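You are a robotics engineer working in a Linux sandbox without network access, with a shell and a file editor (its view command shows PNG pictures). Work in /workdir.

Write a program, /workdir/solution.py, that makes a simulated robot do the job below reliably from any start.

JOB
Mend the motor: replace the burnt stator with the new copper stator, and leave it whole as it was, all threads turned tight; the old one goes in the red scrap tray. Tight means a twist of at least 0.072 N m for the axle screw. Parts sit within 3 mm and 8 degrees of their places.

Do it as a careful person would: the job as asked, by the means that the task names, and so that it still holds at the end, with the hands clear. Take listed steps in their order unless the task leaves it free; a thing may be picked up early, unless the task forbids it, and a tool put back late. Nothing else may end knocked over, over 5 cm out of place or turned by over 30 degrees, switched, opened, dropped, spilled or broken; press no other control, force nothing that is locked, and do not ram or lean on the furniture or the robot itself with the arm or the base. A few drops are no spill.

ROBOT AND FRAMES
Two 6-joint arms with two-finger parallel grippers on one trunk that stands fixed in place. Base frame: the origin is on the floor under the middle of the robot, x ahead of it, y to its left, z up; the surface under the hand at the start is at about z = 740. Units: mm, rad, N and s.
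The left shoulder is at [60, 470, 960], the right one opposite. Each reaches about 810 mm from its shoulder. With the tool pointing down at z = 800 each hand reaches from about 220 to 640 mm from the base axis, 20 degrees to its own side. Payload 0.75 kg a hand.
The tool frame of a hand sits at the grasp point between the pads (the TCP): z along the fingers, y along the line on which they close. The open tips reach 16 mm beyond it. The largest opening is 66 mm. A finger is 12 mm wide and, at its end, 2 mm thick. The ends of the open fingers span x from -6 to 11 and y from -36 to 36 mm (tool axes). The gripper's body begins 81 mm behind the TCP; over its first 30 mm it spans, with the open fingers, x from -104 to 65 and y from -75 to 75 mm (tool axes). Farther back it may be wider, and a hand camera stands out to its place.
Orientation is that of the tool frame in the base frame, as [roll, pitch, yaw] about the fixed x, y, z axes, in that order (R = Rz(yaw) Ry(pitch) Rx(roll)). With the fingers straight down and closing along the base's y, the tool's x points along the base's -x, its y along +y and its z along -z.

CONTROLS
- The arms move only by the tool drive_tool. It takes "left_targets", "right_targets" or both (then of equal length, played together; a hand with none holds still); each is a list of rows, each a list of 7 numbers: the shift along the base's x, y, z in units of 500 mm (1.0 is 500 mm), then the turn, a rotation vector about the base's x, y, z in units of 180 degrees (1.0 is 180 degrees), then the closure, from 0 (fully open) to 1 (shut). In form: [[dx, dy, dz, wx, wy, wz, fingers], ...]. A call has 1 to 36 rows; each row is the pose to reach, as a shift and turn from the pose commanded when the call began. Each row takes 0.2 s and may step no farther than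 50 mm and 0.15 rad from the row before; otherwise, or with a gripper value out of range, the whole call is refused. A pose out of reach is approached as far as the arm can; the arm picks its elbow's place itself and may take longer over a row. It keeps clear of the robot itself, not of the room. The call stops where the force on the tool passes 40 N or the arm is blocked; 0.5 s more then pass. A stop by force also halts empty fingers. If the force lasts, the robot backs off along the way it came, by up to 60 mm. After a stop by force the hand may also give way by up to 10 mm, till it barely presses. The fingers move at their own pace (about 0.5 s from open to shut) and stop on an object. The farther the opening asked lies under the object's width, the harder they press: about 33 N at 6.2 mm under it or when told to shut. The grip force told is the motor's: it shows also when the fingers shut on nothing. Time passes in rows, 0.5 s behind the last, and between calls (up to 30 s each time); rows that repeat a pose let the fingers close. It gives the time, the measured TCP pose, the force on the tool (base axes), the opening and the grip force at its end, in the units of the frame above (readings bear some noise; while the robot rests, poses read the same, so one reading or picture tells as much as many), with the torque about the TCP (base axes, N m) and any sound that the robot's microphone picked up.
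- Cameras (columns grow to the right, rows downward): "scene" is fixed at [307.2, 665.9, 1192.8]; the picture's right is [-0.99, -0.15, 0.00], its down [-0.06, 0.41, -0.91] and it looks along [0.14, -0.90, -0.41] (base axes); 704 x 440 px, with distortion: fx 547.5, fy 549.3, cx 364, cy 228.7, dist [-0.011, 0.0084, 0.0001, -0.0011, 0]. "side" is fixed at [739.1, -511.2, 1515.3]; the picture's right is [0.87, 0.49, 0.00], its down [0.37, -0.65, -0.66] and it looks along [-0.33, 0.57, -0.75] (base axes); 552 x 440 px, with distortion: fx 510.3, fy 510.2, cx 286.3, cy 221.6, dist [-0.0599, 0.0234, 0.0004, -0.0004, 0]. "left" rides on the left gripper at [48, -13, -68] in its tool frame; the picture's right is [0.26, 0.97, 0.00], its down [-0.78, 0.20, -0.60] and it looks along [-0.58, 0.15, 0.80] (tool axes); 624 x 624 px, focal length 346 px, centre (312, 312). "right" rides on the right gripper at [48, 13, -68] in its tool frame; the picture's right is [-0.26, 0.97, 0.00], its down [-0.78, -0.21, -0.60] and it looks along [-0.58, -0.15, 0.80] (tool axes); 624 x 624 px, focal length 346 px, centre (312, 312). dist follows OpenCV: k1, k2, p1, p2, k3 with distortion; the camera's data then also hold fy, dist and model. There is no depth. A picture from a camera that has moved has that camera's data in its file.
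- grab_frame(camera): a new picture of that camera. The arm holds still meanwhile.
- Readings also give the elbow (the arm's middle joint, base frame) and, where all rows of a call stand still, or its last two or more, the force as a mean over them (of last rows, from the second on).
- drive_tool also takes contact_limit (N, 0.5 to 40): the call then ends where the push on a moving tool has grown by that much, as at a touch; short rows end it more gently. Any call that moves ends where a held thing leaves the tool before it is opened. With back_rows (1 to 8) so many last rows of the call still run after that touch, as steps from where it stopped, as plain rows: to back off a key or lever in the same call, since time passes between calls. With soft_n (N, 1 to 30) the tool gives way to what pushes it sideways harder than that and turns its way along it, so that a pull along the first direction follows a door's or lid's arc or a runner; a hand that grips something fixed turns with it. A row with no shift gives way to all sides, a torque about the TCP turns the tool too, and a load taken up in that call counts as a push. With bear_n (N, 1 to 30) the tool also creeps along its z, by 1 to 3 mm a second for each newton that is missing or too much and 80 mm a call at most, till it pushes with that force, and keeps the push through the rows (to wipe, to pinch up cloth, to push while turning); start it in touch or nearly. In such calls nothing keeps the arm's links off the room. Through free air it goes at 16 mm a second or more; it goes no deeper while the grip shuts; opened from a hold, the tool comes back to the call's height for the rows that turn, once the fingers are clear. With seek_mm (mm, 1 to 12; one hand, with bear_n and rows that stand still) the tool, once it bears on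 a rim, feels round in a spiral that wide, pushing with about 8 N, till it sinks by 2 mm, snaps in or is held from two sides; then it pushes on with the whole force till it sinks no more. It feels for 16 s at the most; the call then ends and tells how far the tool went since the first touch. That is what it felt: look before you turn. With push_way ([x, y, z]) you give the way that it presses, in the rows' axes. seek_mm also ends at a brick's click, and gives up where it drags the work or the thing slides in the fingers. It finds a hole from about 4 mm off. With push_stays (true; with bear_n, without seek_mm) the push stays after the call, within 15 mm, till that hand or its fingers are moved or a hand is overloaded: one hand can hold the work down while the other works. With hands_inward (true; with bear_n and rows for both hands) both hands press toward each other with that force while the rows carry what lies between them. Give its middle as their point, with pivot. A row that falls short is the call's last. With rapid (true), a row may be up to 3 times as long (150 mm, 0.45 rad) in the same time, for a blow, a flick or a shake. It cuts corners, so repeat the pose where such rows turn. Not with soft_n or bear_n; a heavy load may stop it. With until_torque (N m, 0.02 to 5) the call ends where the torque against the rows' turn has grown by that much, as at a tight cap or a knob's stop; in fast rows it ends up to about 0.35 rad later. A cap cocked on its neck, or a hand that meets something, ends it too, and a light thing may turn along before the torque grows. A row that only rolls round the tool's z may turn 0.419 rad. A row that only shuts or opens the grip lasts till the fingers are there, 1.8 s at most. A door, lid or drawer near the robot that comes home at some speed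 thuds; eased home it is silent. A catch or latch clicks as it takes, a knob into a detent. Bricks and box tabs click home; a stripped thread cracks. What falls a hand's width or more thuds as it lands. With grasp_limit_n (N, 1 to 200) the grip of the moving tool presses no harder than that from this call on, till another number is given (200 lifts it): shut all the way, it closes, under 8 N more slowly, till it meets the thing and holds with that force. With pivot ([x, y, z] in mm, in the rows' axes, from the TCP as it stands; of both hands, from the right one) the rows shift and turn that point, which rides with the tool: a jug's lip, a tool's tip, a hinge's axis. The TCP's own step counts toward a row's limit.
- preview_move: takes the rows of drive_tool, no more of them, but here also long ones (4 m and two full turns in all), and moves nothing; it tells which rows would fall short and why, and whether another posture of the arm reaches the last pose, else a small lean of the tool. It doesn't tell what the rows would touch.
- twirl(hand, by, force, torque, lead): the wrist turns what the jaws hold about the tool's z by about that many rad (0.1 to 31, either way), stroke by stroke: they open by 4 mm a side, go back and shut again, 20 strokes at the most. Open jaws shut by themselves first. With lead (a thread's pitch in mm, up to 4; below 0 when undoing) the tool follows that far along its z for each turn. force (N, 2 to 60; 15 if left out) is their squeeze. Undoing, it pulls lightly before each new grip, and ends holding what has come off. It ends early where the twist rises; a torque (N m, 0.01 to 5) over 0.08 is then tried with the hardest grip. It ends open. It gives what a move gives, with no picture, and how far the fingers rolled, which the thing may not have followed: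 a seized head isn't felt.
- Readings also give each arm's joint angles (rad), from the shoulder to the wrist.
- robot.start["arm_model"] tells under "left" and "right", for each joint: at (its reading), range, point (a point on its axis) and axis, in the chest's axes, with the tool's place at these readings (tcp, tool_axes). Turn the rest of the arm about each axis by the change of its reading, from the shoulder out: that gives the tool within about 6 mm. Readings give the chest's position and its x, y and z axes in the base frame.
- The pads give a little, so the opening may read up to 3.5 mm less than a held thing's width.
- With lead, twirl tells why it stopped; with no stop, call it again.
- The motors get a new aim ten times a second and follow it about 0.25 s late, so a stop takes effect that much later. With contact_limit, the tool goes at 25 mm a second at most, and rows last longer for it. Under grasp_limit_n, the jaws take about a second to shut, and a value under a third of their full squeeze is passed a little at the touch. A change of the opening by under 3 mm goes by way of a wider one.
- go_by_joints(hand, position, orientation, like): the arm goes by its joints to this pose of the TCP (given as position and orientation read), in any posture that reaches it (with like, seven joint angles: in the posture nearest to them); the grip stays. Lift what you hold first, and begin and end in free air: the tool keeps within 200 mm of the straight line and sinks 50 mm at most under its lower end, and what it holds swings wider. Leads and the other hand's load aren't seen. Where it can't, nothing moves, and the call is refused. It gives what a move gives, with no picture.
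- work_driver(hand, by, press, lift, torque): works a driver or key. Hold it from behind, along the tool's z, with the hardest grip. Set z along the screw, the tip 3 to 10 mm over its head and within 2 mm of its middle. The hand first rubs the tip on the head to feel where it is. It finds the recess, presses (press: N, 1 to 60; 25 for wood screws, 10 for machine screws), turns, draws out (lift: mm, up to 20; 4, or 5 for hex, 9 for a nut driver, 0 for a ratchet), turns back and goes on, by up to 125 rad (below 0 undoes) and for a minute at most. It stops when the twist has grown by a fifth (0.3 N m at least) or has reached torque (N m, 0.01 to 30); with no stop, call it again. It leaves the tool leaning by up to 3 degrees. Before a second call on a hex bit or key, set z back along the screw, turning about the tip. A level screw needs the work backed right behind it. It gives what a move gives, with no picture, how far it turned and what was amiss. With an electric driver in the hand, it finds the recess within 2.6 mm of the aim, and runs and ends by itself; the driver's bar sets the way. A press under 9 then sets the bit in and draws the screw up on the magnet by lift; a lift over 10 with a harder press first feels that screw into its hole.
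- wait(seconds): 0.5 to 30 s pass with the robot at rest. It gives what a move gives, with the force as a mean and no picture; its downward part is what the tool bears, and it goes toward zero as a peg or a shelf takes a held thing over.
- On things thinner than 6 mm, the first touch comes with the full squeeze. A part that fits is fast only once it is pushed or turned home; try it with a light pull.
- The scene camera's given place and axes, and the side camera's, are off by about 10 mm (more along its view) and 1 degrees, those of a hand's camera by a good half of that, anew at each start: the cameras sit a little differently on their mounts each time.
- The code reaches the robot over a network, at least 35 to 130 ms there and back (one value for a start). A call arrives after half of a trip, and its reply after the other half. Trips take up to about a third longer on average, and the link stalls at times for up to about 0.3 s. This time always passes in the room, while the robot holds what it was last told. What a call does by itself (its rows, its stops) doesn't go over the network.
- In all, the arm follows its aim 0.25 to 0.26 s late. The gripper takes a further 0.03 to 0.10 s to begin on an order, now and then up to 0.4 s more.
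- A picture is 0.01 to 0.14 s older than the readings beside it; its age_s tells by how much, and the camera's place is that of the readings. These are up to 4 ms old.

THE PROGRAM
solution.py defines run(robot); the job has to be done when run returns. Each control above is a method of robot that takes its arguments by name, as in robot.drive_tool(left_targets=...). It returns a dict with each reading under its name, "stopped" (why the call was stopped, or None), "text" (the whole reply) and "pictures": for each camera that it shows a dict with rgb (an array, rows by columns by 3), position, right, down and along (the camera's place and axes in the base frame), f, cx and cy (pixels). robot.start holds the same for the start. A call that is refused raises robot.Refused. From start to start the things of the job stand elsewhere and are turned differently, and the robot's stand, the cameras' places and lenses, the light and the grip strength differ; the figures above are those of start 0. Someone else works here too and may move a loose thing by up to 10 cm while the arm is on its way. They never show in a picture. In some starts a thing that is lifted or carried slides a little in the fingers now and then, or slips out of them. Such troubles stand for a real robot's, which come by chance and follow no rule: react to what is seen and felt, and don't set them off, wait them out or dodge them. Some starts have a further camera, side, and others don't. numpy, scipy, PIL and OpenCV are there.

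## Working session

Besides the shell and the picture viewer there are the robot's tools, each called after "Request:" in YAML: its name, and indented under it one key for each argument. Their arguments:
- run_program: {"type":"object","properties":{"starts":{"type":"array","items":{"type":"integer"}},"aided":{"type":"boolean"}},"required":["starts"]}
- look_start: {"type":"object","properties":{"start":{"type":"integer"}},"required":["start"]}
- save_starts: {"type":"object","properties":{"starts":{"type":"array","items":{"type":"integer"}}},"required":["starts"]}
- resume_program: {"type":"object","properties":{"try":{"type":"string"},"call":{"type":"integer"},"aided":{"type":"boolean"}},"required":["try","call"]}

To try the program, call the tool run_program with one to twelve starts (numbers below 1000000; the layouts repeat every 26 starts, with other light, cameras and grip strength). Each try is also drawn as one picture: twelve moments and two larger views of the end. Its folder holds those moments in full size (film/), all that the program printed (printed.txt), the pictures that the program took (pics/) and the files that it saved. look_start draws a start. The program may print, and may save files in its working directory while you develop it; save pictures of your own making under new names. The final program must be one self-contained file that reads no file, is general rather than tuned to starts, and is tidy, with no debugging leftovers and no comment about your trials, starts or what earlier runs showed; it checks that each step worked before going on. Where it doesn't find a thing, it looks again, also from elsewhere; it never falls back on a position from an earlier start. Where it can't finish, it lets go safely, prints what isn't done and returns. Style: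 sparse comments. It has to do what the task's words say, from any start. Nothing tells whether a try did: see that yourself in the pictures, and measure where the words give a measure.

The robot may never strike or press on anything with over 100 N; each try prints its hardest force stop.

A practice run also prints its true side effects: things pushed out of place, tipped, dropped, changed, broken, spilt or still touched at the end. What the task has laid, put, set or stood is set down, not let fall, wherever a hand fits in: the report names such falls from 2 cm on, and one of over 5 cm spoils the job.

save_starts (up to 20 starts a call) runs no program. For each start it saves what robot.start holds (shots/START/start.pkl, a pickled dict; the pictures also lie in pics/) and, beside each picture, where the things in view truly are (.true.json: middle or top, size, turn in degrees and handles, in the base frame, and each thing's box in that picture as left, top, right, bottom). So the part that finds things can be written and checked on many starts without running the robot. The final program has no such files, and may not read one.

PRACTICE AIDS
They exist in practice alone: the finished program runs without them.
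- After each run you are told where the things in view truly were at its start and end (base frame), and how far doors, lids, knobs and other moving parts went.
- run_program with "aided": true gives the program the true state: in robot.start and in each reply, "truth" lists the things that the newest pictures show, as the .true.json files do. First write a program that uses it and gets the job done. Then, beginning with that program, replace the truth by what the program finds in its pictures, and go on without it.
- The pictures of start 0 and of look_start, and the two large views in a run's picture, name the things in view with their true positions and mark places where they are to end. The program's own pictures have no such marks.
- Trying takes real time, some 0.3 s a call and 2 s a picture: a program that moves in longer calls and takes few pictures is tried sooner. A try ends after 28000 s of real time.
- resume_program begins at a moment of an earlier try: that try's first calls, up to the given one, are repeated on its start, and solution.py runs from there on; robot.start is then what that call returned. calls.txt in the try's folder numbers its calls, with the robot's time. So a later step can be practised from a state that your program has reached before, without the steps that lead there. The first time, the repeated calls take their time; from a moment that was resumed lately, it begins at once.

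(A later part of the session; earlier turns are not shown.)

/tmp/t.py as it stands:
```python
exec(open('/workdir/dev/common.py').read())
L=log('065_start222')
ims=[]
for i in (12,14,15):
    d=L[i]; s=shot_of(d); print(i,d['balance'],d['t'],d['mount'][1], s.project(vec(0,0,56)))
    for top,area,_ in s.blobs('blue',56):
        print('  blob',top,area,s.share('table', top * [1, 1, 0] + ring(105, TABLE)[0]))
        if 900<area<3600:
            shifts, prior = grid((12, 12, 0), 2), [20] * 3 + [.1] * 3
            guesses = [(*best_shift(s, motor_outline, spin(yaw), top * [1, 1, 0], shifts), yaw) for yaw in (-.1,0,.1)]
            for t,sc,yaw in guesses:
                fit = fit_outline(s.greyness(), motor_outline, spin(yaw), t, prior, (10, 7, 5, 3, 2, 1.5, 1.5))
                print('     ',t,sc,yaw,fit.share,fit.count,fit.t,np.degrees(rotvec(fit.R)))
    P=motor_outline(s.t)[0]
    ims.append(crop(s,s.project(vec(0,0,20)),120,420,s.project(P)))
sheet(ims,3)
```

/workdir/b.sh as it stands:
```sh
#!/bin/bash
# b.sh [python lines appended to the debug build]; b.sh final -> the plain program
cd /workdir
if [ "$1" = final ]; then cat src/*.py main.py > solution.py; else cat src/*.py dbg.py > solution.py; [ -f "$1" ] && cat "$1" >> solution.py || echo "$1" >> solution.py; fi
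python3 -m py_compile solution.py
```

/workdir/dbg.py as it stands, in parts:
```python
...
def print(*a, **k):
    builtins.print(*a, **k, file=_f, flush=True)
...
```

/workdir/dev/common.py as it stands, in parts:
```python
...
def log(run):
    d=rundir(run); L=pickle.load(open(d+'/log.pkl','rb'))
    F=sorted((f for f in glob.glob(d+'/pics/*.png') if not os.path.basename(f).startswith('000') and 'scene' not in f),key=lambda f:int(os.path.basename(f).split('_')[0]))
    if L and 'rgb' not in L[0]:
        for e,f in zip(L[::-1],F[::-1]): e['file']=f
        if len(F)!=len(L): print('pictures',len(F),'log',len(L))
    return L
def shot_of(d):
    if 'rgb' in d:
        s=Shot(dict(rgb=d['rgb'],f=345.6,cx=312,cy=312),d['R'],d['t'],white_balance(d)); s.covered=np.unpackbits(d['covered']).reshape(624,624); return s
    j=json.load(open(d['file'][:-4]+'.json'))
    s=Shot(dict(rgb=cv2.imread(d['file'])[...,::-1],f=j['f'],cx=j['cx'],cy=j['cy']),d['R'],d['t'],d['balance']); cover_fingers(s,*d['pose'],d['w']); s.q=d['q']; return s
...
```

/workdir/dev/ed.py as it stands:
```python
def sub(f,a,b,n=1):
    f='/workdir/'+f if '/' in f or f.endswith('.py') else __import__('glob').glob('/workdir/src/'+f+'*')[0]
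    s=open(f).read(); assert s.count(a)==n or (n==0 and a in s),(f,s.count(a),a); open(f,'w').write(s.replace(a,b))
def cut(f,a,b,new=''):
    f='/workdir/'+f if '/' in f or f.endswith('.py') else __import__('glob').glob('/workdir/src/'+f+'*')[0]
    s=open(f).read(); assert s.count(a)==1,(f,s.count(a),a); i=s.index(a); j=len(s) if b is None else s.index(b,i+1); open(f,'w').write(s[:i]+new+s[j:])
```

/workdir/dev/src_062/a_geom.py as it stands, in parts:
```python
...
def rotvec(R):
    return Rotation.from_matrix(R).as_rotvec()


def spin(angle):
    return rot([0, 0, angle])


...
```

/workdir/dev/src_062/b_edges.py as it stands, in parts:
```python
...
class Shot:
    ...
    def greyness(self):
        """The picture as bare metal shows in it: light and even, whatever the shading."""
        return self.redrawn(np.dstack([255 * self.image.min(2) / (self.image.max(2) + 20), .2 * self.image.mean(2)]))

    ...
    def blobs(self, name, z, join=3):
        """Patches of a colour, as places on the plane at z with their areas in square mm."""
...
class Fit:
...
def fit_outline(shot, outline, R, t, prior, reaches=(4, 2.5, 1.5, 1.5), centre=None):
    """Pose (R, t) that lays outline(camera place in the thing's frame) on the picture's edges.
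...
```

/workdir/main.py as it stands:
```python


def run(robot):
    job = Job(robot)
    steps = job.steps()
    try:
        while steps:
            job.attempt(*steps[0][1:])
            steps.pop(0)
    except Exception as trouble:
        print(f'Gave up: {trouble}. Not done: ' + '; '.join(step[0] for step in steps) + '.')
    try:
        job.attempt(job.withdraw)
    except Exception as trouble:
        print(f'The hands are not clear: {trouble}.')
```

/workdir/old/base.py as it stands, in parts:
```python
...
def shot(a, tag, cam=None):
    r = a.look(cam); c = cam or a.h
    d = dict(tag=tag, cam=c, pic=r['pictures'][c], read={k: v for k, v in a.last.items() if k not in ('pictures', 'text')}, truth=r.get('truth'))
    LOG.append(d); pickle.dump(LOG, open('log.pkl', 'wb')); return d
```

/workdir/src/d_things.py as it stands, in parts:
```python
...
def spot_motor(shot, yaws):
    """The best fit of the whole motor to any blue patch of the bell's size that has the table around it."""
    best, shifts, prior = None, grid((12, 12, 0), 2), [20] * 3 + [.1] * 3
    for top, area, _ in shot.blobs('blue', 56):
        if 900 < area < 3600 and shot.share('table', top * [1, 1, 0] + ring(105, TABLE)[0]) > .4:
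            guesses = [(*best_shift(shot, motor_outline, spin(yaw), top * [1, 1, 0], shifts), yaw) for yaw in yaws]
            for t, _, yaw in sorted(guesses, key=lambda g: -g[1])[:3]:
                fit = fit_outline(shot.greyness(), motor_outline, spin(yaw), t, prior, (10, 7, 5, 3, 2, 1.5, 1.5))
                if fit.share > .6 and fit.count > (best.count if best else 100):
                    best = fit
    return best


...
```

```bash
cd /workdir && for d in runs/05* runs/06*; do [ -f $d/out.txt ] && echo "$(basename $d) R $(grep -c 'cal right' $d/out.txt) L $(grep -c 'cal left' $d/out.txt) $(grep 'cal left' $d/out.txt | head -1 | sed 's/site.*//; s/ *cal left//') $(grep 'cal left' $d/out.txt | tail -1 | sed 's/.*site//')"; done | cut -c1-170; df -h /workdir | tail -1; du -sh runs
```

```text
050_start104 R 6 L 3  1.00 158 [ 3.38 -9.6  -2.4 ]   [ 510.03 -157.48  748.96] [ 0.05  0.14 -0.81  1.63  0.73  0.9 ]
050_start106 R 6 L 3  1.00 157 [ 22.81 -13.71   5.17]   [466.64 -51.09 747.68] [ 0.06  0.73 -0.91 -0.66  1.18 -2.98]
050_start107 R 7 L 3  0.90 142 [  6.53 -21.38  11.07]   [ 402.97 -152.99  746.44] [ 0.16 -0.33  0.47  1.15  1.78  0.26]
050_start108 R 7 L 3  1.00 157 [  5.93 -14.72   4.87]   [ 490.21 -219.33  748.17] [ 0.14 -0.12 -0.12  5.06  1.61 -0.73]
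050_start109 R 5 L 3  0.96 151 [ 0.63 -9.95  1.02]   [527.33 -92.55 749.46] [-0.    0.19 -0.32 -2.94  0.12 -0.45]
050_start111 R 8 L 3  1.00 157 [24.93 -7.87 20.04]   [ 464.96 -144.79  748.17] [ 0.05  0.05  0.22 -1.98  2.44 -6.32]
050_start114 R 7 L 3  1.00 157 [-10.19   1.39  -3.94]   [ 466.79 -104.78  748.78] [-0.01  0.4  -0.83  0.87 -0.14  2.97]
050_start115 R 8 L 3  0.98 155 [  4.65 -18.15   6.72]   [ 513.33 -151.17  746.55] [ 0.02  0.03 -0.   -0.08  1.14  0.22]
051_start116 R 7 L 3  0.95 150 [  0.88 -13.75   4.07]   [ 456.42 -107.31  749.18] [ 0.02 -0.19  0.04  1.79  0.91  1.73]
051_start117 R 7 L 3  1.00 157 [-10.83   2.29  -3.6 ]   [ 471.39 -100.06  749.87] [ 0.01  0.04 -0.57 -0.72  0.07  1.14]
051_start118 R 7 L 2  0.89 132 [  3.25 -20.46  18.48]   [460.13 -93.8  750.48] [ 0.02 -0.31  1.16 -2.9   2.23 -2.13]
051_start119 R 7 L 3  0.99 157 [ 14.06 -23.3   12.66]   [469.14 -42.25 749.15] [-0.02 -0.1   0.53 -3.    1.08 -0.99]
051_start120 R 7 L 3  0.95 149 [ -3.08   3.68 -10.31]   [ 475.56 -200.28  747.03] [ 0.07  0.11  0.13 -1.01 -1.85  0.8 ]
051_start121 R 7 L 3  0.99 156 [ 4.44 -7.02  5.74]   [ 463.65 -102.01  749.99] [ 0.05 -0.06  0.04  0.02  0.58 -1.11]
051_start122 R 7 L 3  0.98 154 [  3.24 -13.05  -1.45]   [ 510.07 -208.11  747.85] [ 0.02  0.06 -0.04  1.5   0.08 -0.11]
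051_start123 R 7 L 3  0.95 150 [-8.35  4.36 -5.27]   [479.86 -94.15 748.47] [ 0.06  0.29 -0.06 -2.97 -1.76  1.47]
052_start124 R 6 L 3  1.00 157 [ 2.09 16.68  0.28]   [ 464.56 -203.24  749.97] [-0.01  0.02  0.12  0.52 -0.42 -2.36]
052_start125 R 6 L 3  1.00 157 [-19.11 -18.48  -1.67]   [420.05 -50.42 750.89] [-0.04  0.2  -0.95 -0.68  0.86  5.31]
052_start126 R 8 L 3  1.00 158 [  9.59  -1.02 -10.11]   [ 510.26 -163.92  749.96] [ 0.01 -0.39 -0.03  3.62 -1.21  0.48]
052_start127 R 7 L 3  0.87 137 [-4.14  5.09  1.74]   [525.44 -94.73 748.94] [-0.11  0.33 -0.26 -2.12 -0.72 -0.04]
052_start128 R 7 L 3  1.00 157 [-4.41  6.54 -0.11]   [461.26 -56.17 750.92] [ 0.09 -0.59  0.25  1.61  0.11 -1.18]
052_start129 R 6 L 3  0.90 142 [-1.21 11.04 -0.39]   [ 515.85 -203.96  749.65] [-0.57  0.28 -0.97  2.22  0.46 -2.45]
052_start130 R 7 L 3  0.98 155 [  0.96 -10.1    0.66]   [ 511.88 -155.32  747.16] [ 0.06  0.06 -0.41  1.28  0.52  1.61]
052_start131 R 7 L 3  1.00 157 [ -4.9  -12.16  17.48]   [ 458.68 -150.91  748.28] [ 0.04  0.28 -0.22 -0.49  2.67 -0.32]
055_start11 R 6 L 3  1.00 158 [  8.02 -17.54   8.72]   [ 511.23 -151.67  745.45] [ 0.13  0.22 -0.16  0.13  1.3   0.07]
055_start132 R 6 L 4  0.99 121 [ 20.19 -14.3    5.48]   [467.62 -49.97 747.26] [ 0.05  0.64 -0.62 -0.79  0.89 -2.82]
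055_start133 R 7 L 3  0.92 146 [  4.98 -20.43  10.76]   [ 404.61 -151.97  747.13] [ 0.11 -0.41  0.59  0.93  1.52  0.68]
055_start136 R 6 L 3  1.00 158 [  4.   -10.77   6.78]   [520.6  -94.78 748.44] [ 0.07  0.49 -0.46 -2.38  0.82  0.99]
055_start137 R 7 L 3  0.95 149 [26.66 -8.09 17.71]   [ 464.91 -145.54  747.69] [ 0.13  0.27 -0.28 -1.97  2.83 -6.35]
055_start140 R 7 L 4  1.00 158 [-9.51  0.61 -5.04]   [ 468.7  -106.34  751.27] [ 0.07 -0.08 -0.05  0.76 -1.14  2.94]
055_start141 R 8 L 3  1.00 158 [  6.37 -18.13   9.54]   [ 511.97 -150.64  747.83] [ 0.1  -0.18  0.12 -0.02  1.25  0.35]
055_start144 R 7 L 3  0.96 150 [  7.07 -20.34  27.54]   [457.51 -93.92 746.31] [ 0.07  0.35  0.59 -2.68  2.72 -2.44]
056_start138 R 7 L 3  1.00 157 [ -1.17 -16.85   9.35]   [ 561.34 -201.66  747.44] [ 0.01  0.38 -0.75  0.04  1.77  1.54]
056_start142 R 7 L 3  0.96 152 [  0.05 -15.99   3.68]   [ 457.05 -106.83  747.88] [ 0.01 -0.35  0.67  1.77  0.27  1.92]
056_start143 R 7 L 3  0.98 150 [-9.48  2.28 -1.74]   [471.68 -99.25 748.07] [-0.01  0.16 -0.37 -0.78 -0.17  1.18]
056_start145 R 6 L 3  1.00 158 [ 14.11 -21.67  10.42]   [470.66 -42.88 747.2 ] [-0.01  0.16  0.34 -2.98  0.98 -0.84]
056_start146 R 7 L 3  0.99 156 [ -4.24   3.98 -11.01]   [ 476.39 -197.96  747.43] [-0.01  0.12 -0.32 -1.19 -1.19  0.99]
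056_start147 R 7 L 3  0.99 155 [ 6.13 -6.62  6.74]   [ 464.44 -102.85  750.06] [-0.    0.17 -0.53  0.08  1.13 -1.08]
056_start148 R 6 L 3  0.96 150 [ 5.09 -9.42  1.48]   [ 512.64 -206.79  748.39] [-0.13  0.    0.01  1.38 -0.06 -0.29]
056_start149 R 7 L 3  1.00 158 [-7.    0.9  -8.67]   [479.99 -95.58 747.88] [-0.    0.33 -0.1  -2.82 -1.74  1.01]
057_start145 R 0 L 0  
058_start145 R 6 L 3  1.00 158 [ 14.36 -21.96  11.45]   [470.32 -42.13 747.18] [-0.01  0.07  0.48 -3.01  0.95 -0.78]
058_start157 R 7 L 3  0.97 152 [ -5.37 -12.47  18.11]   [ 459.37 -150.45  749.31] [ 0.04  0.02  0.11 -0.58  2.48 -0.23]
058_start161 R 7 L 3  0.96 151 [ -0.8  -10.69   2.17]   [527.24 -92.32 749.61] [ 0.02  0.23 -0.23 -3.09 -0.08 -0.4 ]
058_start167 R 7 L 3  1.00 158 [  6.6  -16.42   6.35]   [ 511.29 -152.25  747.89] [ 0.1   0.27 -0.76  0.15  1.86 -0.07]
058_start168 R 7 L 3  0.95 150 [ -0.45 -15.31   3.55]   [ 457.07 -107.73  748.49] [ 0.06 -0.2   0.45  1.74  0.28  1.73]
058_start171 R 7 L 3  1.00 158 [ 14.12 -22.8   12.1 ]   [469.14 -42.64 748.74] [ 0.03 -0.1   0.5  -2.95  1.15 -0.94]
059_start145 R 7 L 3  1.00 158 [ 14.11 -21.36  10.57]   [470.36 -43.57 747.74] [ 0.    0.22  0.11 -2.95  1.19 -0.99]
059_start157 R 7 L 3  0.99 155 [ -4.58 -12.56  18.55]   [ 459.54 -150.41  748.49] [ 0.05 -0.07  0.52 -0.67  2.03 -0.25]
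059_start165 R 7 L 3  1.00 157 [-12.25 -19.11   7.62]   [ 455.39 -105.9   747.39] [ 0.09 -0.1   0.07  1.65  1.48  3.65]
059_start180 R 7 L 3  0.97 152 [-5.01  6.78  0.92]   [462.03 -55.81 749.82] [ 0.04 -0.32  0.14  1.63  0.05 -1.12]
060_start157 R 7 L 3  1.00 157 [ -5.24 -12.89  16.87]   [ 460.06 -150.04  748.08] [ 0.04  0.03  0.42 -0.69  2.09 -0.  ]
060_start159 R 7 L 3  0.92 143 [  6.81 -19.19  10.17]   [ 404.02 -154.07  747.83] [ 0.08 -0.49  0.86  1.3   1.06  0.09]
060_start160 R 7 L 3  1.00 157 [  6.71 -16.19   3.72]   [ 491.86 -218.5   748.25] [ 0.05 -0.39  0.29  4.97  1.37 -0.72]
060_start165 R 7 L 3  1.00 157 [-11.69 -18.35   6.61]   [ 455.53 -106.41  746.76] [0.07 0.01 0.05 1.77 1.35 3.5 ]
061_start162 R 7 L 3  0.97 152 [  3.2  -11.8    4.73]   [522.1  -96.13 747.57] [ 0.03  0.57 -0.45 -2.38  0.58  0.86]
061_start170 R 7 L 3  0.80 126 [  7.57 -21.21  26.88]   [456.97 -94.74 746.4 ] [ 0.19  0.46  0.37 -2.67  2.85 -2.32]
061_start173 R 7 L 3  0.98 154 [ 5.93 -7.03  7.32]   [ 462.94 -101.54  749.01] [ 0.03  0.    0.12  0.23  0.53 -1.13]
061_start175 R 7 L 3  0.98 155 [-9.11  1.36 -7.14]   [480.24 -93.59 748.51] [-0.04  0.45 -0.57 -2.92 -1.05  1.37]
061_start177 R 6 L 3  0.96 151 [-19.18 -17.18   1.24]   [417.17 -48.23 748.75] [ 0.03 -0.01 -0.03 -0.61  0.19  5.18]
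061_start179 R 7 L 3  1.00 158 [-2.23  0.82 -1.5 ]   [523.54 -95.68 749.41] [ 0.04  0.1  -0.2  -2.18 -0.41 -0.07]
061_start185 R 7 L 3  0.91 143 [  5.61 -20.58   9.72]   [ 402.85 -153.35  747.49] [ 0.18 -0.44  0.66  1.08  1.4   0.24]
061_start192 R 7 L 3  0.84 133 [-10.11   2.76  -4.73]   [ 466.39 -104.59  748.36] [ 0.05  0.31 -0.32  0.81 -0.81  2.92]
063_start14 R 7 L 2  1.00 152 [  3.22 -19.35  19.92]   [458.35 -91.38 749.62] [ 0.   -0.16  0.54 -2.88  3.43 -1.99]
063_start2 R 7 L 3  0.92 146 [ 21.98 -14.17   4.61]   [467.47 -50.27 747.43] [ 0.06  0.75 -0.88 -0.74  1.17 -2.72]
063_start20 R 8 L 3  1.00 157 [ 0.65 14.22  2.67]   [ 464.48 -204.26  750.55] [ 0.02 -0.16  0.19  0.51 -0.33 -2.44]
063_start25 R 6 L 3  0.97 152 [ 0.75  8.91 -3.39]   [ 507.11 -210.43  747.2 ] [ 0.03  0.28 -0.53  2.47  0.06 -2.47]
063_start5 R 7 L 3  0.96 151 [ -1.22 -11.92   2.8 ]   [527.12 -91.78 749.72] [ 0.01  0.23 -0.46 -3.07  0.3  -0.22]
063_start9 R 7 L 3  1.00 158 [-12.05 -18.54   8.26]   [ 456.51 -106.24  748.29] [ 0.01 -0.02 -0.18  1.7   1.62  3.52]
064_start14 R 7 L 2  1.00 152 [  3.72 -19.07  19.04]   [457.87 -93.87 749.34] [ 0.    0.12  0.22 -2.72  3.43 -2.45]
064_start2 R 7 L 3  0.92 146 [ 22.15 -14.65   5.94]   [467.31 -50.09 746.65] [ 0.02  0.79 -0.83 -0.72  1.11 -2.76]
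064_start20 R 8 L 3  1.00 157 [ 0.57 13.    1.99]   [ 466.26 -203.77  750.15] [ 0.01 -0.03  0.07  0.35 -0.39 -2.11]
064_start25 R 7 L 3  0.99 155 [ 1.01  8.63 -2.13]   [ 506.88 -208.87  748.93] [ 0.12 -0.12 -0.26  2.25  0.18 -2.09]
064_start5 R 7 L 3  0.96 151 [ -0.72 -12.57   3.62]   [527.17 -91.67 748.92] [ 0.01  0.24 -0.29 -3.11  0.11 -0.15]
064_start9 R 7 L 3  1.00 158 [-12.9  -18.63   8.3 ]   [ 456.93 -104.88  747.67] [ 0.01 -0.16  0.15  1.54  1.39  3.81]
065_start210 R 6 L 4  1.00 104 [ 18.63 -13.53   2.1 ]   [467.59 -50.59 749.21] [ 0.09  0.31 -0.3  -0.79  0.58 -2.76]
065_start216 R 7 L 3  1.00 158 [ -0.17 -17.88   7.68]   [ 563.73 -201.98  746.29] [-0.05  0.28 -0.17 -0.07  1.13  1.51]
065_start217 R 7 L 3  0.97 153 [-12.67 -17.88   9.1 ]   [ 457.33 -107.29  750.52] [-0.01 -0.1  -0.37  1.69  1.69  3.43]
065_start218 R 7 L 3  1.00 158 [-9.26  1.65 -2.57]   [ 467.19 -104.53  750.51] [ 0.02 -0.06 -0.07  0.79 -0.87  2.92]
065_start219 R 8 L 3  0.99 156 [  5.23 -18.66   8.04]   [ 513.27 -152.54  749.26] [ 0.01 -0.17  0.13  0.04  0.92  0.06]
065_start220 R 7 L 3  0.94 147 [ -1.3  -14.36   3.35]   [ 456.86 -107.88  747.51] [-0.01  0.   -0.04  1.91  0.93  1.7 ]
065_start221 R 7 L 3  1.00 158 [-10.28   1.97  -2.45]   [471.71 -98.66 748.  ] [ 0.01  0.15 -0.26 -0.84 -0.22  1.4 ]
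065_start222 R 42 L 0  
/dev/vda        252G   19G   63G  23% /
17G	runs
```

```bash
cd /workdir && python3 - <<'E'
exec(open('/workdir/dev/ed.py').read())
sub('d', "900 < area < 3600 and", "900 < area < 6000 and")
E
sed -i 's/900<area<3600/900<area<6000/' /tmp/t.py; python3 /tmp/t.py
cat > /tmp/t2.py <<'E'
exec(open('/workdir/dev/common.py').read())
for run in ('063_start14','051_start118','055_start144','061_start170','055_start137'):
  L=log(run)
  for i,d in enumerate(L[:16]):
    if d['hand']!='left': continue
    s=shot_of(d)
    print(run,i,[(t.round(),round(a)) for t,a,_ in s.blobs('blue',56) if a>600])
E
python3 /tmp/t2.py
```

```text
12 [0.91 0.88 0.81] [-221.21  289.71  265.24] [ 44.58 -15.43 -64.62] [268.11 326.66]
  blob [ 39.33 -59.33  56.  ] 3865.7226651332808 0.8960503339767456
      [ 33.33 -49.33   0.  ] 0.535217788002714 -0.1 1.0 157 [  8.53 -21.62  29.51] [-5.28  0.3   2.79]
      [ 33.33 -49.33   0.  ] 0.5537450240416043 0 1.0 157 [  8.52 -21.59  29.52] [-5.26  0.3   2.83]
      [ 31.33 -49.33   0.  ] 0.5715674425502588 0.1 1.0 157 [  8.5  -21.55  29.54] [-5.24  0.29  2.88]
14 [0.91 0.88 0.81] [-125.73  197.94  218.98] [ 44.58 -15.43 -64.62] [356.74 327.6 ]
  blob [ 21.98 -42.77  56.  ] 3657.633596584557 0.868852436542511
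      [ 17.98 -34.77   0.  ] 0.4753957982469784 -0.1 0.961038961038961 148 [  4.95 -18.97  22.12] [-4.74  0.28  3.18]
      [ 17.98 -34.77   0.  ] 0.49081463841376893 0 0.9675324675324676 149 [  4.96 -18.97  22.12] [-4.74  0.27  3.2 ]
      [ 13.98 -32.77   0.  ] 0.507776572640918 0.1 0.961038961038961 148 [  4.95 -18.95  22.13] [-4.71  0.28  3.23]
15 [0.91 0.88 0.81] [-125.82  153.3   182.78] [ 44.58 -15.43 -64.62] [284.17 301.15]
  blob [ 21.1  -41.54  56.  ] 3922.1980612467937 0.8478483557701111
      [ 15.1  -33.54   0.  ] 0.42391971147610163 -0.1 0.910958904109589 133 [  1.38 -19.28  19.74] [-5.4   0.09  2.88]
      [ 19.1  -29.54   0.  ] 0.3998018221194166 0 0.7655172413793103 111 [  2.34 -19.41  17.87] [-3.51 -0.25  3.66]
      [ 11.1  -29.54   0.  ] 0.4598010577672305 0.1 0.6711409395973155 100 [  3.52 -19.75  15.65] [-1.65 -1.13  4.37]
063_start14 10 []
063_start14 11 []
063_start14 12 [(array([182., -25.,  56.]), 618), (array([-5.,  9., 56.]), 2445)]
063_start14 13 [(array([189., -21.,  56.]), 824), (array([129., -89.,  56.]), 877)]
063_start14 14 [(array([ 136., -103.,   56.]), 640), (array([-2.,  4., 56.]), 2446)]
063_start14 15 [(array([-3.,  4., 56.]), 2432)]
051_start118 10 []
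051_start118 11 [(array([178., -19.,  56.]), 663)]
051_start118 12 [(array([189., -34.,  56.]), 691), (array([-4.,  4., 56.]), 2670)]
051_start118 13 [(array([190., -26.,  56.]), 967)]
051_start118 14 [(array([ 137., -106.,   56.]), 787), (array([-2.,  4., 56.]), 2486)]
051_start118 15 [(array([105., -79.,  56.]), 654), (array([-3.,  3., 56.]), 2514)]
055_start144 10 []
055_start144 11 []
055_start144 12 [(array([-6.,  7., 56.]), 2396)]
055_start144 13 [(array([184., -20.,  56.]), 683)]
055_start144 14 [(array([-3.,  4., 56.]), 2407)]
055_start144 15 [(array([-4.,  4., 56.]), 2384)]
061_start170 10 []
061_start170 11 []
061_start170 12 [(array([-6.,  7., 56.]), 2395)]
061_start170 13 [(array([183., -22.,  56.]), 661)]
061_start170 14 [(array([-3.,  5., 56.]), 2428)]
061_start170 15 [(array([-4.,  5., 56.]), 2364)]
055_start137 10 []
055_start137 11 []
055_start137 12 [(array([-4.,  7., 56.]), 2494)]
055_start137 13 []
055_start137 14 [(array([-2.,  4., 56.]), 2410)]
055_start137 15 [(array([-3.,  4., 56.]), 2442)]
```

```bash
cd /workdir && awk '/STEP 8/,/STEP 10/' runs/065_start219/out.txt | cut -c1-200 | head -150
```

```text
STEP 8 put on the rotor bell: call 221, 302 s, real 414 s
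    grasp right rotor bell [0.   0.52 0.  ]
    grasp left rotor bell [inf  0.  0.]
    grasp right rotor bell [0.   0.52 0.  ]
    #223 travel right 1 [-112.   -2.   64.] yaw 30 lean 0 miss [0. 1. 2.]
      #224 fit rotor bell m0.96 s0.99 n102 [-115.06   -3.64   21.38] d [-0.09 -0.2   0.15] [ 0.1 -0.6] y0.1 TRUE [-114.   -3.    6.] y-90 t0 (0)
      land True 1 at [-112.47   -2.14   43.38] miss [ 1.42 -0.01  0.33] [-0.  -0.2  0.1] sag [  0. -22.  -5.   3.   1.  -0.]
      #226 fit rotor bell m0.94 s0.91 n95 [-114.95   -3.68   21.46] d [ 0.12 -0.04  0.08] [-0.  -0.6] y0.0 TRUE [-114.   -3.    6.] y-90 t0 (0)
      land True 2 at [-112.35   -2.18   19.46] miss [0.19 0.31 1.13] [-0.  -0.2 -0. ] sag [ -0. -21.  -3.   2.  -0.  -0.]
      #229 fit rotor bell m0.92 s0.84 n82 [-115.06   -3.57   21.51] d [-0.12  0.11  0.06] [ 0.1 -0.3] y-0.3 TRUE [-114.   -3.    6.] y-90 t0 (0)
    #230 gripped [-112.14   -2.08   20.2 ] w 48.4
    lifted [-111.63   -4.23   38.73] w 48.4 held [ 3.27  0.   -1.33]
      #232 fit rotor bell m0.93 s0.95 n82 [-114.43   -5.95   39.62] d [ 0.02 -0.08 -0.46] [ 0.  -0.5] y0.2 TRUE [-114.   -5.   24.] y-90 t0 (0)
      #232 fit rotor bell m0.92 s0.89 n75 [-114.42   -5.93   39.72] d [0.02 0.02 0.1 ] [-0.2 -0.1] y0.2 TRUE [-114.   -5.   24.] y-90 t0 (0)
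      held [ 3.27 -0.07 -0.97] [ 0.1 -0.3] w 48.4
    #234 travel right 2 [  3.   2. 110.] yaw 30 lean 0 miss [-1. -3.  1.]
      #235 fit rotor bell m0.94 s0.91 n77 [ -1.08  -3.18 111.81] d [-0.03 -0.03 -0.01] [0.3 0. ] y0.1 TRUE [-1. -3. 97.] y-90 t1 (0)
      #235 fit rotor bell m0.94 s0.88 n74 [ -1.09  -3.18 111.83] d [-0.01  0.    0.03] [0.2 0.1] y0.1 TRUE [-1. -3. 97.] y-90 t1 (0)
      held [ 3.32 -0.07 -0.99] [ 0.  -0.5] w 48.4
      shift [0.77 0.37 0.  ]
      land True 6 at [ 2.83  1.72 76.98] miss [-0.31  0.09 -0.65] [ 0.  0. -0.] sag [  2. -23.  -8.   4.  -0.   1.]
      #242 fit rotor bell m0.91 s0.98 n83 [-0.28  0.08 77.33] d [ 0.02 -0.   -0.02] [-0.   0.1] y-0.0 TRUE [ 1.  1. 62.] y-90 t1 (0)
      #242 fit rotor bell m0.91 s0.99 n84 [-0.28  0.08 77.33] d [ 0. -0. -0.] [0.  0.1] y0.0 TRUE [ 1.  1. 62.] y-90 t1 (0)
      held [ 3.29 -0.09 -0.97] [ 0.  -0.4] w 48.4
      shift [ 0.08 -0.4  -0.  ]
    lower False 3 [0.06 0.41 6.44] F [-3.4, -3.2, 14.1]
      land True 2 at [ 2.8   1.73 77.01] miss [ 0.16  0.3  -0.84] [0.1 0.3 0.1] sag [  1. -24.  -5.   3.  -1.   1.]
      #249 fit rotor bell m0.89 s0.96 n82 [ 0.14  0.29 77.18] d [-0.03  0.    0.01] [0.1 0.2] y0.1 TRUE [ 1.  1. 62.] y-90 t1 (0)
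      #249 fit rotor bell m0.89 s0.96 n82 [ 0.14  0.29 77.2 ] d [-0.    0.    0.01] [0.1 0.3] y0.1 TRUE [ 1.  1. 62.] y-90 t1 (0)
      held [ 3.33 -0.07 -0.99] [ 0.1 -0.4] w 48.4
      shift [-0.08  0.19 -0.  ]
    lower False 3 [ 0.32 -0.27  6.28] F [-2.7, -1.1, 14.9]
      land True 1 at [ 2.83  1.73 76.98] miss [-0.42 -0.3   0.05] [-0.   0.1 -0.2] sag [  1. -24.  -6.   3.  -1.   0.]
      #255 fit rotor bell m0.91 s0.89 n74 [-0.61 -0.43 78.26] d [-0.19 -0.14  0.21] [ 0.2 -0.3] y-0.2 TRUE [ 0.  0. 63.] y-90 t0 (0)
      #255 fit rotor bell m0.91 s0.89 n76 [-0.63 -0.43 78.36] d [-0.03 -0.    0.1 ] [ 0.1 -0. ] y-0.3 TRUE [ 0.  0. 63.] y-90 t0 (0)
      held [ 3.58 -0.08 -1.3 ] [ 0.  -0.6] w 48.4
      shift [ 0.12 -0.11 -0.  ]
      land False 6 at [ 3.03  1.88 76.67] miss [ 0.54 -3.56  0.45] [ 0.  -0.2 -0. ] sag [  2. -22. -10.   3.   1.   1.]
      #262 fit rotor bell m0.92 s0.89 n76 [ 0.58 -3.52 78.33] d [ 0.04  0.04 -0.11] [ 0.1 -0.4] y-0.0 TRUE [ 2. -3. 63.] y-89 t0 (0)
      #262 fit rotor bell m0.92 s0.90 n76 [ 0.57 -3.54 78.39] d [-0.01 -0.01  0.06] [ 0.1 -0.2] y0.1 TRUE [ 2. -3. 63.] y-89 t0 (0)
      held [ 3.54 -0.08 -1.24] [-0.  -0.7] w 48.4
      shift [-0.17  0.04 -0.  ]
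      land False 6 at [ 3.    1.86 76.71] miss [ 0.58  1.74 -1.09] [ 0.1 -0.  -0. ] sag [  2. -22. -13.   3.   3.   2.]
      #269 fit rotor bell m0.93 s0.92 n77 [ 0.55  1.76 76.92] d [-0.03  0.02  0.01] [-0.2 -0.1] y0.0 TRUE [ 1.  2. 61.] y-89 t0 (0)
      #269 fit rotor bell m0.93 s0.90 n76 [ 0.55  1.74 76.95] d [-0.   -0.02  0.03] [-0.1 -0. ] y0.1 TRUE [ 1.  2. 61.] y-89 t0 (0)
      held [ 3.57 -0.06 -1.28] [ 0.1 -0.6] w 48.4
      shift [ 0.12 -0.08 -0.  ]
    lower False 4 [2.08 1.42 6.11] F [-9.0, -7.5, 10.2]
      land True 3 at [ 3.63  1.86 76.68] miss [ 0.02 -0.38  0.35] [-0.   0.   0.1] sag [  2. -22. -13.   3.   3.   2.]
      #278 fit rotor bell m0.82 s0.80 n63 [ 2.47  0.82 78.37] d [1.84 1.21 0.02] [-4.9  6.9] y2.6 TRUE [ 1.  0. 63.] y-89 t10 (0)
      held [ 1.37  0.04 -1.33] [0.8 7.8] w 48.4
      shift [ 0.18  0.32 -0.  ]
      land True 1 at [ 1.97  0.7  76.87] miss [-0.35  0.33 -0.05] [-0.1  0.2  0.1] sag [  2. -22. -12.   2.   1.   3.]
      #280 fit rotor bell m0.81 s0.86 n65 [-0.07  0.21 78.41] d [-0.33 -0.12  0.46] [0.  0.4] y-1.4 TRUE [ 1.  1. 63.] y-92 t1 (0)
      #280 fit rotor bell m0.81 s0.86 n65 [-0.07  0.22 78.4 ] d [ 0.    0.01 -0.01] [-0.   0.3] y-1.4 TRUE [ 1.  1. 63.] y-92 t1 (0)
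      held [ 1.65  0.1  -1.82] [0.7 7.9] w 48.4
      shift [-0.96 -0.81  0.  ]
      land True 6 at [ 2.28  0.85 76.42] miss [ 0.66  0.92 -0.65] [ 0.2 -0.1  0.2] sag [  1. -23.  -9.   2.   1.   3.]
      #287 fit rotor bell m0.80 s0.83 n63 [ 1.21  0.9  77.45] d [-0.05 -0.01  0.1 ] [0.1 0.1] y0.1 TRUE [ 1.  1. 60.] y-90 t1 (0)
      #287 fit rotor bell m0.80 s0.82 n62 [ 1.2   0.89 77.45] d [-0.01 -0.   -0.  ] [0.1 0.1] y0.0 TRUE [ 1.  1. 60.] y-90 t1 (0)
      held [ 1.69  0.12 -1.93] [0.7 8.1] w 48.4
      shift [1.22 0.56 0.  ]
    lower False 3 [-0.37 -0.25  7.36] F [-11.1, -7.7, 13.0]
      land True 6 at [ 1.73  1.47 76.33] miss [-0.04  0.85  1.21] [-0.   0.  -0.1] sag [  1. -22.  -9.   1.  -1.   1.]
      #298 fit rotor bell m0.84 s0.83 n63 [-0.04  1.5  79.21] d [-0.    0.05  0.  ] [-0.3 -0. ] y-0.1 TRUE [ 2.  2. 63.] y-90 t0 (0)
      #298 fit rotor bell m0.84 s0.82 n62 [-0.03  1.49 79.19] d [ 0.01 -0.01 -0.02] [-0.2 -0. ] y-0.1 TRUE [ 2.  2. 63.] y-90 t0 (0)
      held [ 1.66  0.15 -1.9 ] [0.9 8.1] w 48.4
      shift [-1.06 -1.01 -0.  ]
      land True 6 at [ 1.72  1.44 76.35] miss [0.36 0.56 0.42] [ 0.  -0.1  0.1] sag [  1. -24.  -5.   0.  -1.   3.]
      #305 fit rotor bell m0.79 s0.82 n62 [ 0.24  1.12 78.69] d [-0.11 -0.04  0.27] [-0.2  0.4] y-0.0 TRUE [ 1.  1. 63.] y-90 t0 (0)
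      #305 fit rotor bell m0.80 s0.78 n59 [ 0.27  1.11 78.55] d [ 0.03 -0.   -0.13] [-0.   0.1] y0.4 TRUE [ 1.  1. 63.] y-90 t0 (0)
      held [ 1.73  0.16 -2.05] [0.8 8.3] w 48.4
      shift [-0.2   0.49  0.  ]
    lower False 3 [ 0.34 -0.51  6.69] F [-15.8, -10.8, 12.5]
      land True 1 at [ 1.21  0.88 76.22] miss [ 0.35  0.3  -0.68] [-0.1 -0.1  0.1] sag [  1. -24.  -5.   1.  -1.   3.]
      #311 fit rotor bell m0.82 s0.88 n67 [-0.18  0.29 77.16] d [ 0.08 -0.01 -0.16] [ 0.2 -0.5] y0.2 TRUE [ 0.  1. 61.] y-90 t0 (0)
      #311 fit rotor bell m0.82 s0.79 n60 [-0.24  0.28 77.31] d [-0.06 -0.01  0.14] [-0.  -0.2] y-0.1 TRUE [ 0.  1. 61.] y-90 t0 (0)
      held [ 1.73  0.13 -2.04] [0.7 8.2] w 48.4
      shift [ 0.03 -0.19  0.  ]
    lower True 2 [ 0.35 -0.03  0.17] F [3.6, 1.8, 6.9]
      #314 fit rotor bell m0.80 s0.91 n69 [-0.38 -0.09 58.42] d [-0.12 -0.07  0.26] [-0.3  0.3] y-0.2 TRUE [ 0.  0. 42.] y-90 t0 (0)
      #314 fit rotor bell m0.80 s0.91 n69 [-0.39 -0.12 58.44] d [-0.01 -0.03  0.01] [-0.2  0.2] y-0.3 TRUE [ 0.  0. 42.] y-90 t0 (0)
      held [ 1.85  0.11 -2.34] [0.8 8.7] w 48.4
      shift [ 0.1  -0.53 -0.  ]
    #314 release at [-0.49  0.41 58.44] F [3.6, 1.8, 6.9]
      shift [ 0.24  0.76 -0.  ]
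      #318 fit rotor bell m0.95 s0.95 n100 [-0.29  0.31 58.07] d [-0.29  0.31  0.07] [-0.5  0.4] y-0.0 TRUE [ 0.  0. 42.] y-90 t0 (0)
STEP 9 turn the screw tight: call 318, 428 s, real 649 s
    #322 travel right 3 [ 0.  0. 99.] yaw 35 lean 0 miss [0. 0. 2.]
      shift [-0.08  0.4   0.  ]
    #329 travel right 3 [ 0.  0. 99.] yaw -159 lean 0 miss [-0.  1.  1.]
      shift [-0.06 -0.51 -0.  ]
    #332 STANCE 0.74 0.46 -150 TRUE [ 0.  0. 66.] y19 t0 (0) TRUE [ 0.  0. 62.] y-90 t0 (0)
      shift [-0.2 -0.1  0. ]
      #335 fit screw m0.84 s0.81 n26 [ 0.29  0.12 77.64] d [0.29 0.12 2.34] [0. 0.] y0.0 
    #335 screw 6.34 TRUE [ 0.  0. 66.] y19 t0 (0) TRUE [ 0.  0. 62.] y-90 t0 (0)
      land True 6 at [-1.11 -0.41 86.6 ] miss [ 0.58  0.7  -1.28] [-0.  -0.1 -0.1] sag [  2. -24.  -3.   0.  -1.   3.]
    pinch True 7 w 8.2 [-0.64  0.09 84.8 ] [2.0, 1.7, 5.3] grip 25.6 TRUE [ 0.  0. 42.] y-90 t0 (0)
    twist True 2.59 of 2.60 [-0.54 -0.02 84.2 ] w 8.2 F [4.3, 2.5, -1.8] T [-0.09, 0.19, -0.01]
      shift [-0.   -0.18 -0.  ]
      #346 fit screw m0.84 s0.88 n28 [ 0.33  0.1  76.43] d [0.33 0.1  1.13] [0.  0.1] y0.0 
    #346 screw 5.13 TRUE [ 0.  0. 65.] y66 t0 (0) TRUE [ 0.  0. 62.] y-90 t0 (0)
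    likeness 0.381
      land True 4 at [-1.07 -0.42 86.6 ] miss [-0.87  0.01 -0.58] [0.  0.  0.1] sag [  2. -22. -10.   0.   3.   4.]
    pinch True 5 w 8.1 [-1.94 -0.31 85.73] [-10.7, -6.3, 1.7] grip 25.0 TRUE [ 0.  0. 42.] y-90 t0 (0)
    twist True 2.59 of 2.60 [-1.04 -1.13 85.22] w 8.1 F [-0.1, -1.4, -4.1] T [0.1, -0.3, 0.03]
      shift [-0.17  0.09 -0.  ]
      #355 fit screw m0.79 s0.66 n21 [ 0.2   0.14 75.41] d [0.2  0.14 0.11] [ 0. -0.] y-0.0 
    #355 screw 4.11 TRUE [ 0.  0. 64.] y113 t0 (0) TRUE [ 0.  0. 62.] y-90 t0 (0)
    likeness 0.345
      land True 2 at [-1.21 -0.37 86.6 ] miss [ 0.03  1.15 -0.62] [-0.2 -0.2  0.1] sag [  1. -23.  -7.   2.   1.   2.]
    pinch True 3 w 8.2 [-0.58 -0.04 85.78] [-3.5, -2.8, 4.1] grip 25.4 TRUE [ 0.  0. 42.] y-90 t0 (0)
    twist True 2.59 of 2.60 [-0.58 -0.23 85.28] w 8.1 F [-9.1, -7.0, -6.0] T [0.19, -0.22, -0.01]
      shift [ 0.27  0.01 -0.  ]
      #362 fit screw m0.79 s0.97 n31 [ 0.28  0.16 75.26] d [ 0.28  0.16 -0.04] [0. 0.] y0.0 
    #362 screw 3.96 TRUE [ 0.  0. 63.] y162 t0 (0) TRUE [ 0.  0. 62.] y-90 t0 (0)
    likeness 0.299
      land True 1 at [-1.12 -0.37 86.58] miss [-0.11 -0.23 -0.14] [-0.   0.2 -0. ] sag [  1. -23.  -7.   1.   0.   2.]
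    pinch True 2 w 8.2 [-1.26 -0.12 86.18] [6.2, 6.4, 7.5] grip 24.7 TRUE [ 0.  0. 42.] y-90 t0 (0)
    twist True 2.59 of 2.60 [-0.96 -0.32 86.26] w 7.7 F [4.9, 2.6, -1.2] T [-0.07, 0.18, -0.02]
      shift [-0.09 -0.06 -0.  ]
      #368 fit screw m0.77 s1.00 n32 [ 0.41  0.17 74.64] d [ 0.41  0.17 -0.66] [-0.   0.1] y-0.0 
    #368 screw 3.34 TRUE [ 0.  0. 63.] y-148 t0 (0) TRUE [ 0.  0. 62.] y-90 t0 (0)
    likeness 0.311
    pinch True 1 w 8.1 [-1.57 -0.06 84.58] [-1.6, -2.3, -0.3] grip 25.2 TRUE [ 0.  0. 42.] y-90 t0 (0)
    twist True 2.59 of 2.60 [-1.06 -0.87 84.09] w 8.1 F [-2.1, -3.0, -0.2] T [0.07, -0.14, 0.02]
      shift [ 0.13  0.12 -0.  ]
      #373 fit screw m0.85 s1.00 n32 [ 0.43 -0.   74.3 ] d [ 0.43 -0.   -1.  ] [0.  0.1] y0.0 
    #373 screw 3.00 TRUE [ 0.  0. 62.] y-101 t0 (0) TRUE [ 0.  0. 62.] y-90 t0 (0)
    likeness 0.432
      land True 2 at [-0.98 -0.52 86.  ] miss [1.15 0.04 0.58] [ 0.4  0.  -0.1] sag [  1. -22.  -8.  -0.   2.   3.]
    pinch True 3 w 7.6 [-0.25  0.3  85.64] [3.1, 3.0, 6.1] grip 25.2 TRUE [ 0.  0. 42.] y-90 t0 (0)
    twist True 2.59 of 2.60 [-0.66  0.5  85.13] w 7.6 F [3.1, 2.1, -3.6] T [-0.24, 0.11, 0.0]
      shift [-0.32  0.1  -0.  ]
      #380 fit screw m0.93 s0.97 n31 [ 0.23  0.1  72.67] d [ 0.23  0.1  -2.63] [0.  0.1] y0.0 
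    #380 screw 1.37 TRUE [ 0.  0. 61.] y-52 t0 (0) TRUE [ 0.  0. 62.] y-90 t0 (0)
    likeness 0.356
      land True 5 at [-1.17 -0.43 85.1 ] miss [-0.17  0.24  0.64] [ 0.1 -0.  -0.1] sag [  2. -23.  -6.  -0.  -1.   2.]
    pinch True 6 w 7.4 [-1.15 -0.59 85.63] [-3.1, -2.7, 2.7] grip 24.5 TRUE [ 0.  0. 42.] y-90 t0 (0)
    twist True 2.58 of 2.60 [-0.35 -0.39 86.72] w 6.5 F [-4.4, -3.9, -2.4] T [0.18, -0.17, 0.13]
      shift [ 0.3  -0.24 -0.  ]
      #390 fit screw m0.95 s1.00 n32 [ 0.48  0.09 72.99] d [ 0.48  0.09 -2.31] [0. 0.] y0.0 
    #390 screw 1.69 TRUE [ 0.  0. 61.] y7 t0 (0) TRUE [ 0.  0. 62.] y-90 t0 (0)
    likeness 0.289
      land True 3 at [-0.92 -0.43 85.22] miss [ 0.28 -0.32  0.  ] [-0.1  0.   0. ] sag [  2. -21.  -7.   1.  -0.   2.]
    pinch True 4 w 7.8 [-1.15  0.04 84.82] [-4.9, -2.8, 3.6] grip 24.6 TRUE [ 0.  0. 42.] y-90 t0 (0)
    twist True -0.56 of -0.54 [-0.83  0.03 84.63] w 7.8 F [5.5, 2.5, -0.8] T [-0.12, 0.24, 0.06]
      shift [ 0.02  0.18 -0.  ]
      #398 fit screw m0.84 s1.00 n32 [ 0.43  0.05 72.6 ] d [ 0.43  0.05 -2.7 ] [0. 0.] y0.0 
    #398 screw 1.30 TRUE [ 0.  0. 61.] y6 t0 (0) TRUE [ 0.  0. 62.] y-90 t0 (0)
```

```bash
cd /workdir && python3 - <<'E'
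exec(open('/workdir/dev/ed.py').read())
sub('d', """                fit = fit_outline(shot.greyness(), motor_outline, spin(yaw), t, prior, (10, 7, 5, 3, 2, 1.5, 1.5))
                if fit.share > .6 and fit.count > (best.count if best else 100):
                    best = fit
""", """                fit = Fit(spin(yaw), t, 0., 0, None)
                for _ in range(2):
                    fit = fit_outline(shot.greyness(), motor_outline, fit.R, fit.t, prior, (10, 7, 5, 3, 2, 1.5, 1.5))
                    if fit.share > .6 and fit.count > (best.count if best else 100):
                        best = fit
""")
E
cat > /tmp/t3.py <<'E'
exec(open('/workdir/dev/common.py').read())
import time
for run in ('065_start222','063_start14','055_start137','065_start216'):
  L=log(run)
  for i,d in enumerate(L[:16]):
    s=shot_of(d); t0=time.time(); f=spot_motor(s,(-.1,0,.1))
    print(run,i,d['hand'],f and (round(f.share,2),f.count,f.t,np.degrees(rotvec(f.R))), '%.2f'%(time.time()-t0))
E
python3 /tmp/t3.py; grep -c "lower False" runs/06[15]*/out.txt runs/058*/out.txt runs/055*/out.txt | tr '\n' ' '
```

```text
065_start222 0 right None 0.03
065_start222 1 right None 0.02
065_start222 2 right None 0.01
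065_start222 3 right (np.float64(0.97), 172, array([-0.2 ,  1.11, -0.46]), array([ 0.32,  0.29, -0.07])) 0.92
065_start222 4 right (np.float64(0.8), 140, array([-0.77, -0.14,  0.44]), array([-0.31, -0.97, -0.1 ])) 0.47
065_start222 5 right (np.float64(0.81), 142, array([ 0.5 , -0.06,  0.16]), array([-0.39, -0.94,  0.12])) 0.49
065_start222 6 right (np.float64(0.91), 153, array([ 0.24, -0.28, -0.33]), array([ 0.06, -0.39,  0.03])) 0.46
065_start222 7 right (np.float64(0.85), 140, array([ 0.76, -0.13,  0.26]), array([ 0.2 , -0.56, -0.04])) 0.47
065_start222 8 right (np.float64(0.89), 158, array([-0.09, -0.18, -0.12]), array([-0.07, -0.18, -0.05])) 0.90
065_start222 9 right (np.float64(0.96), 166, array([-0.07, -0.08,  0.03]), array([-0.04, -0.09,  0.07])) 0.47
065_start222 10 left None 0.01
065_start222 11 left None 0.01
065_start222 12 left (np.float64(1.0), 157, array([  8.5 , -21.55,  29.54]), array([-5.24,  0.29,  2.88])) 0.47
065_start222 13 left None 0.01
065_start222 14 left (np.float64(0.97), 149, array([  4.94, -18.94,  22.14]), array([-4.74,  0.27,  3.21])) 0.46
065_start222 15 left (np.float64(0.91), 133, array([  1.38, -19.28,  19.74]), array([-5.4 ,  0.09,  2.88])) 0.46
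063_start14 0 right None 0.01
063_start14 1 right None 0.46
063_start14 2 right None 0.01
063_start14 3 right (np.float64(1.0), 180, array([-0.33,  1.15, -1.04]), array([-0.01,  0.09,  0.03])) 0.89
063_start14 4 right (np.float64(1.0), 175, array([ 0.59,  0.03, -0.41]), array([ 0.02, -0.35,  0.12])) 0.47
063_start14 5 right (np.float64(1.0), 170, array([ 0.56, -0.42, -0.81]), array([-0.04, -0.31,  0.13])) 0.46
063_start14 6 right (np.float64(1.0), 157, array([ 0.18, -0.19,  0.12]), array([-0.08, -0.15, -0.04])) 0.46
063_start14 7 right (np.float64(1.0), 169, array([ 0.62, -0.29,  0.65]), array([ 0.1 , -0.22, -0.33])) 0.47
063_start14 8 right (np.float64(1.0), 178, array([-0.18,  0.18, -0.32]), array([ 0.  , -0.37,  0.37])) 0.96
063_start14 9 right (np.float64(0.92), 152, array([-0.42, -0.34,  0.58]), array([-0.05, -0.12, -0.23])) 0.47
063_start14 10 left None 0.01
063_start14 11 left None 0.01
063_start14 12 left (np.float64(1.0), 157, array([ 1.77,  0.22, -1.76]), array([ 0.02, -0.05,  0.11])) 0.46
063_start14 13 left None 0.01
063_start14 14 left (np.float64(1.0), 152, array([ 0.18, -0.31, -0.36]), array([-0.01,  0.  , -0.02])) 0.50
063_start14 15 left (np.float64(0.99), 153, array([-0.12,  0.17,  0.25]), array([-0.05, -0.  , -0.01])) 0.53
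055_start137 0 right None 0.01
055_start137 1 right None 0.01
055_start137 2 right None 0.90
055_start137 3 right (np.float64(1.0), 183, array([-0.01,  0.77, -1.  ]), array([-0.06,  0.01, -0.12])) 0.46
055_start137 4 right (np.float64(0.99), 147, array([ 0.13,  0.19, -0.48]), array([ 0.01, -0.19,  0.02])) 0.47
055_start137 5 right (np.float64(0.99), 120, array([ 0.94, -0.61, -1.06]), array([-0.06, -0.25,  0.18])) 0.47
055_start137 6 right (np.float64(0.99), 166, array([ 0.01, -0.03, -0.1 ]), array([-0.02, -0.08, -0.02])) 0.47
055_start137 7 right (np.float64(0.99), 166, array([0.61, 0.13, 0.43]), array([ 0.05, -0.15, -0.06])) 0.46
055_start137 8 right (np.float64(0.99), 179, array([-0.07, -0.32, -0.68]), array([-0.04, -0.18,  0.25])) 0.47
055_start137 9 right (np.float64(0.88), 147, array([-0.44, -0.12,  1.12]), array([ 0.06, -0.15, -0.21])) 0.47
055_start137 10 left None 0.01
055_start137 11 left None 0.01
055_start137 12 left (np.float64(0.96), 150, array([ 0.59, -0.25, -0.46]), array([ 0.03, -0.03,  0.05])) 0.47
055_start137 13 left None 0.01
055_start137 14 left (np.float64(0.99), 154, array([ 0.12, -0.4 ,  0.17]), array([-0.18, -0.11,  0.  ])) 0.46
055_start137 15 left (np.float64(1.0), 153, array([-0.13,  0.05, -0.19]), array([-0.1 , -0.21,  0.01])) 0.46
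065_start216 0 right None 0.01
065_start216 1 right None 0.46
065_start216 2 right (np.float64(1.0), 134, array([ 0.62,  0.47, -0.98]), array([-0.13, -0.17, -0.19])) 0.46
065_start216 3 right (np.float64(1.0), 157, array([ 0.18,  0.03, -0.78]), array([ 0.09,  0.26, -0.1 ])) 0.46
065_start216 4 right (np.float64(1.0), 158, array([ 1.28, -0.24, -1.08]), array([ 0.22, -0.22,  0.01])) 0.46
065_start216 5 right None 0.01
065_start216 6 right (np.float64(1.0), 168, array([-0.23,  0.14,  0.13]), array([ 0.03,  0.15, -0.03])) 0.89
065_start216 7 right (np.float64(0.98), 164, array([0.12, 0.13, 0.2 ]), array([-0.02,  0.08, -0.15])) 0.46
065_start216 8 right (np.float64(0.9), 163, array([-0.14, -0.38, -0.52]), array([ 0.14,  0.14, -0.03])) 0.46
065_start216 9 right (np.float64(0.86), 147, array([-0.3 , -0.1 ,  1.17]), array([-0.11, -0.4 ,  0.57])) 0.46
065_start216 10 left None 0.01
065_start216 11 left None 0.01
065_start216 12 left (np.float64(1.0), 158, array([ 0.69, -0.25, -0.61]), array([-0.07, -0.17,  0.13])) 0.46
065_start216 13 left None 0.02
065_start216 14 left (np.float64(1.0), 145, array([-0.17, -0.95, -0.57]), array([-0.22, -0.23, -0.14])) 0.45
065_start216 15 left (np.float64(1.0), 156, array([0.43, 0.08, 0.19]), array([-0.17, -0.37,  0.09])) 0.45
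runs/061_start162/out.txt:7 runs/061_start170/out.txt:0 runs/061_start173/out.txt:1 runs/061_start175/out.txt:0 runs/061_start177/out.txt:0 runs/061_start179/out.txt:0 runs/061_start185/out.txt:0 runs/061_start192/out.txt:0 runs/065_start210/out.txt:2 runs/065_start216/out.txt:0 runs/065_start217/out.txt:0 runs/065_start218/out.txt:0 runs/065_start219/out.txt:5 runs/065_start220/out.txt:0 runs/065_start221/out.txt:0 runs/065_start222/out.txt:0 runs/058_start145/out.txt:0 runs/058_start157/out.txt:0 runs/058_start161/out.txt:2 runs/058_start167/out.txt:2 runs/058_start168/out.txt:0 runs/058_start171/out.txt:1 runs/055_start11/out.txt:0 runs/055_start132/out.txt:0 runs/055_start133/out.txt:0 runs/055_start136/out.txt:0 runs/055_start137/out.txt:0 runs/055_start140/out.txt:0 runs/055_start141/out.txt:0 runs/055_start144/out.txt:0 
```

```bash
cd /workdir && ./b.sh "MAX_CALLS=900"
```

```text
(no output)
```

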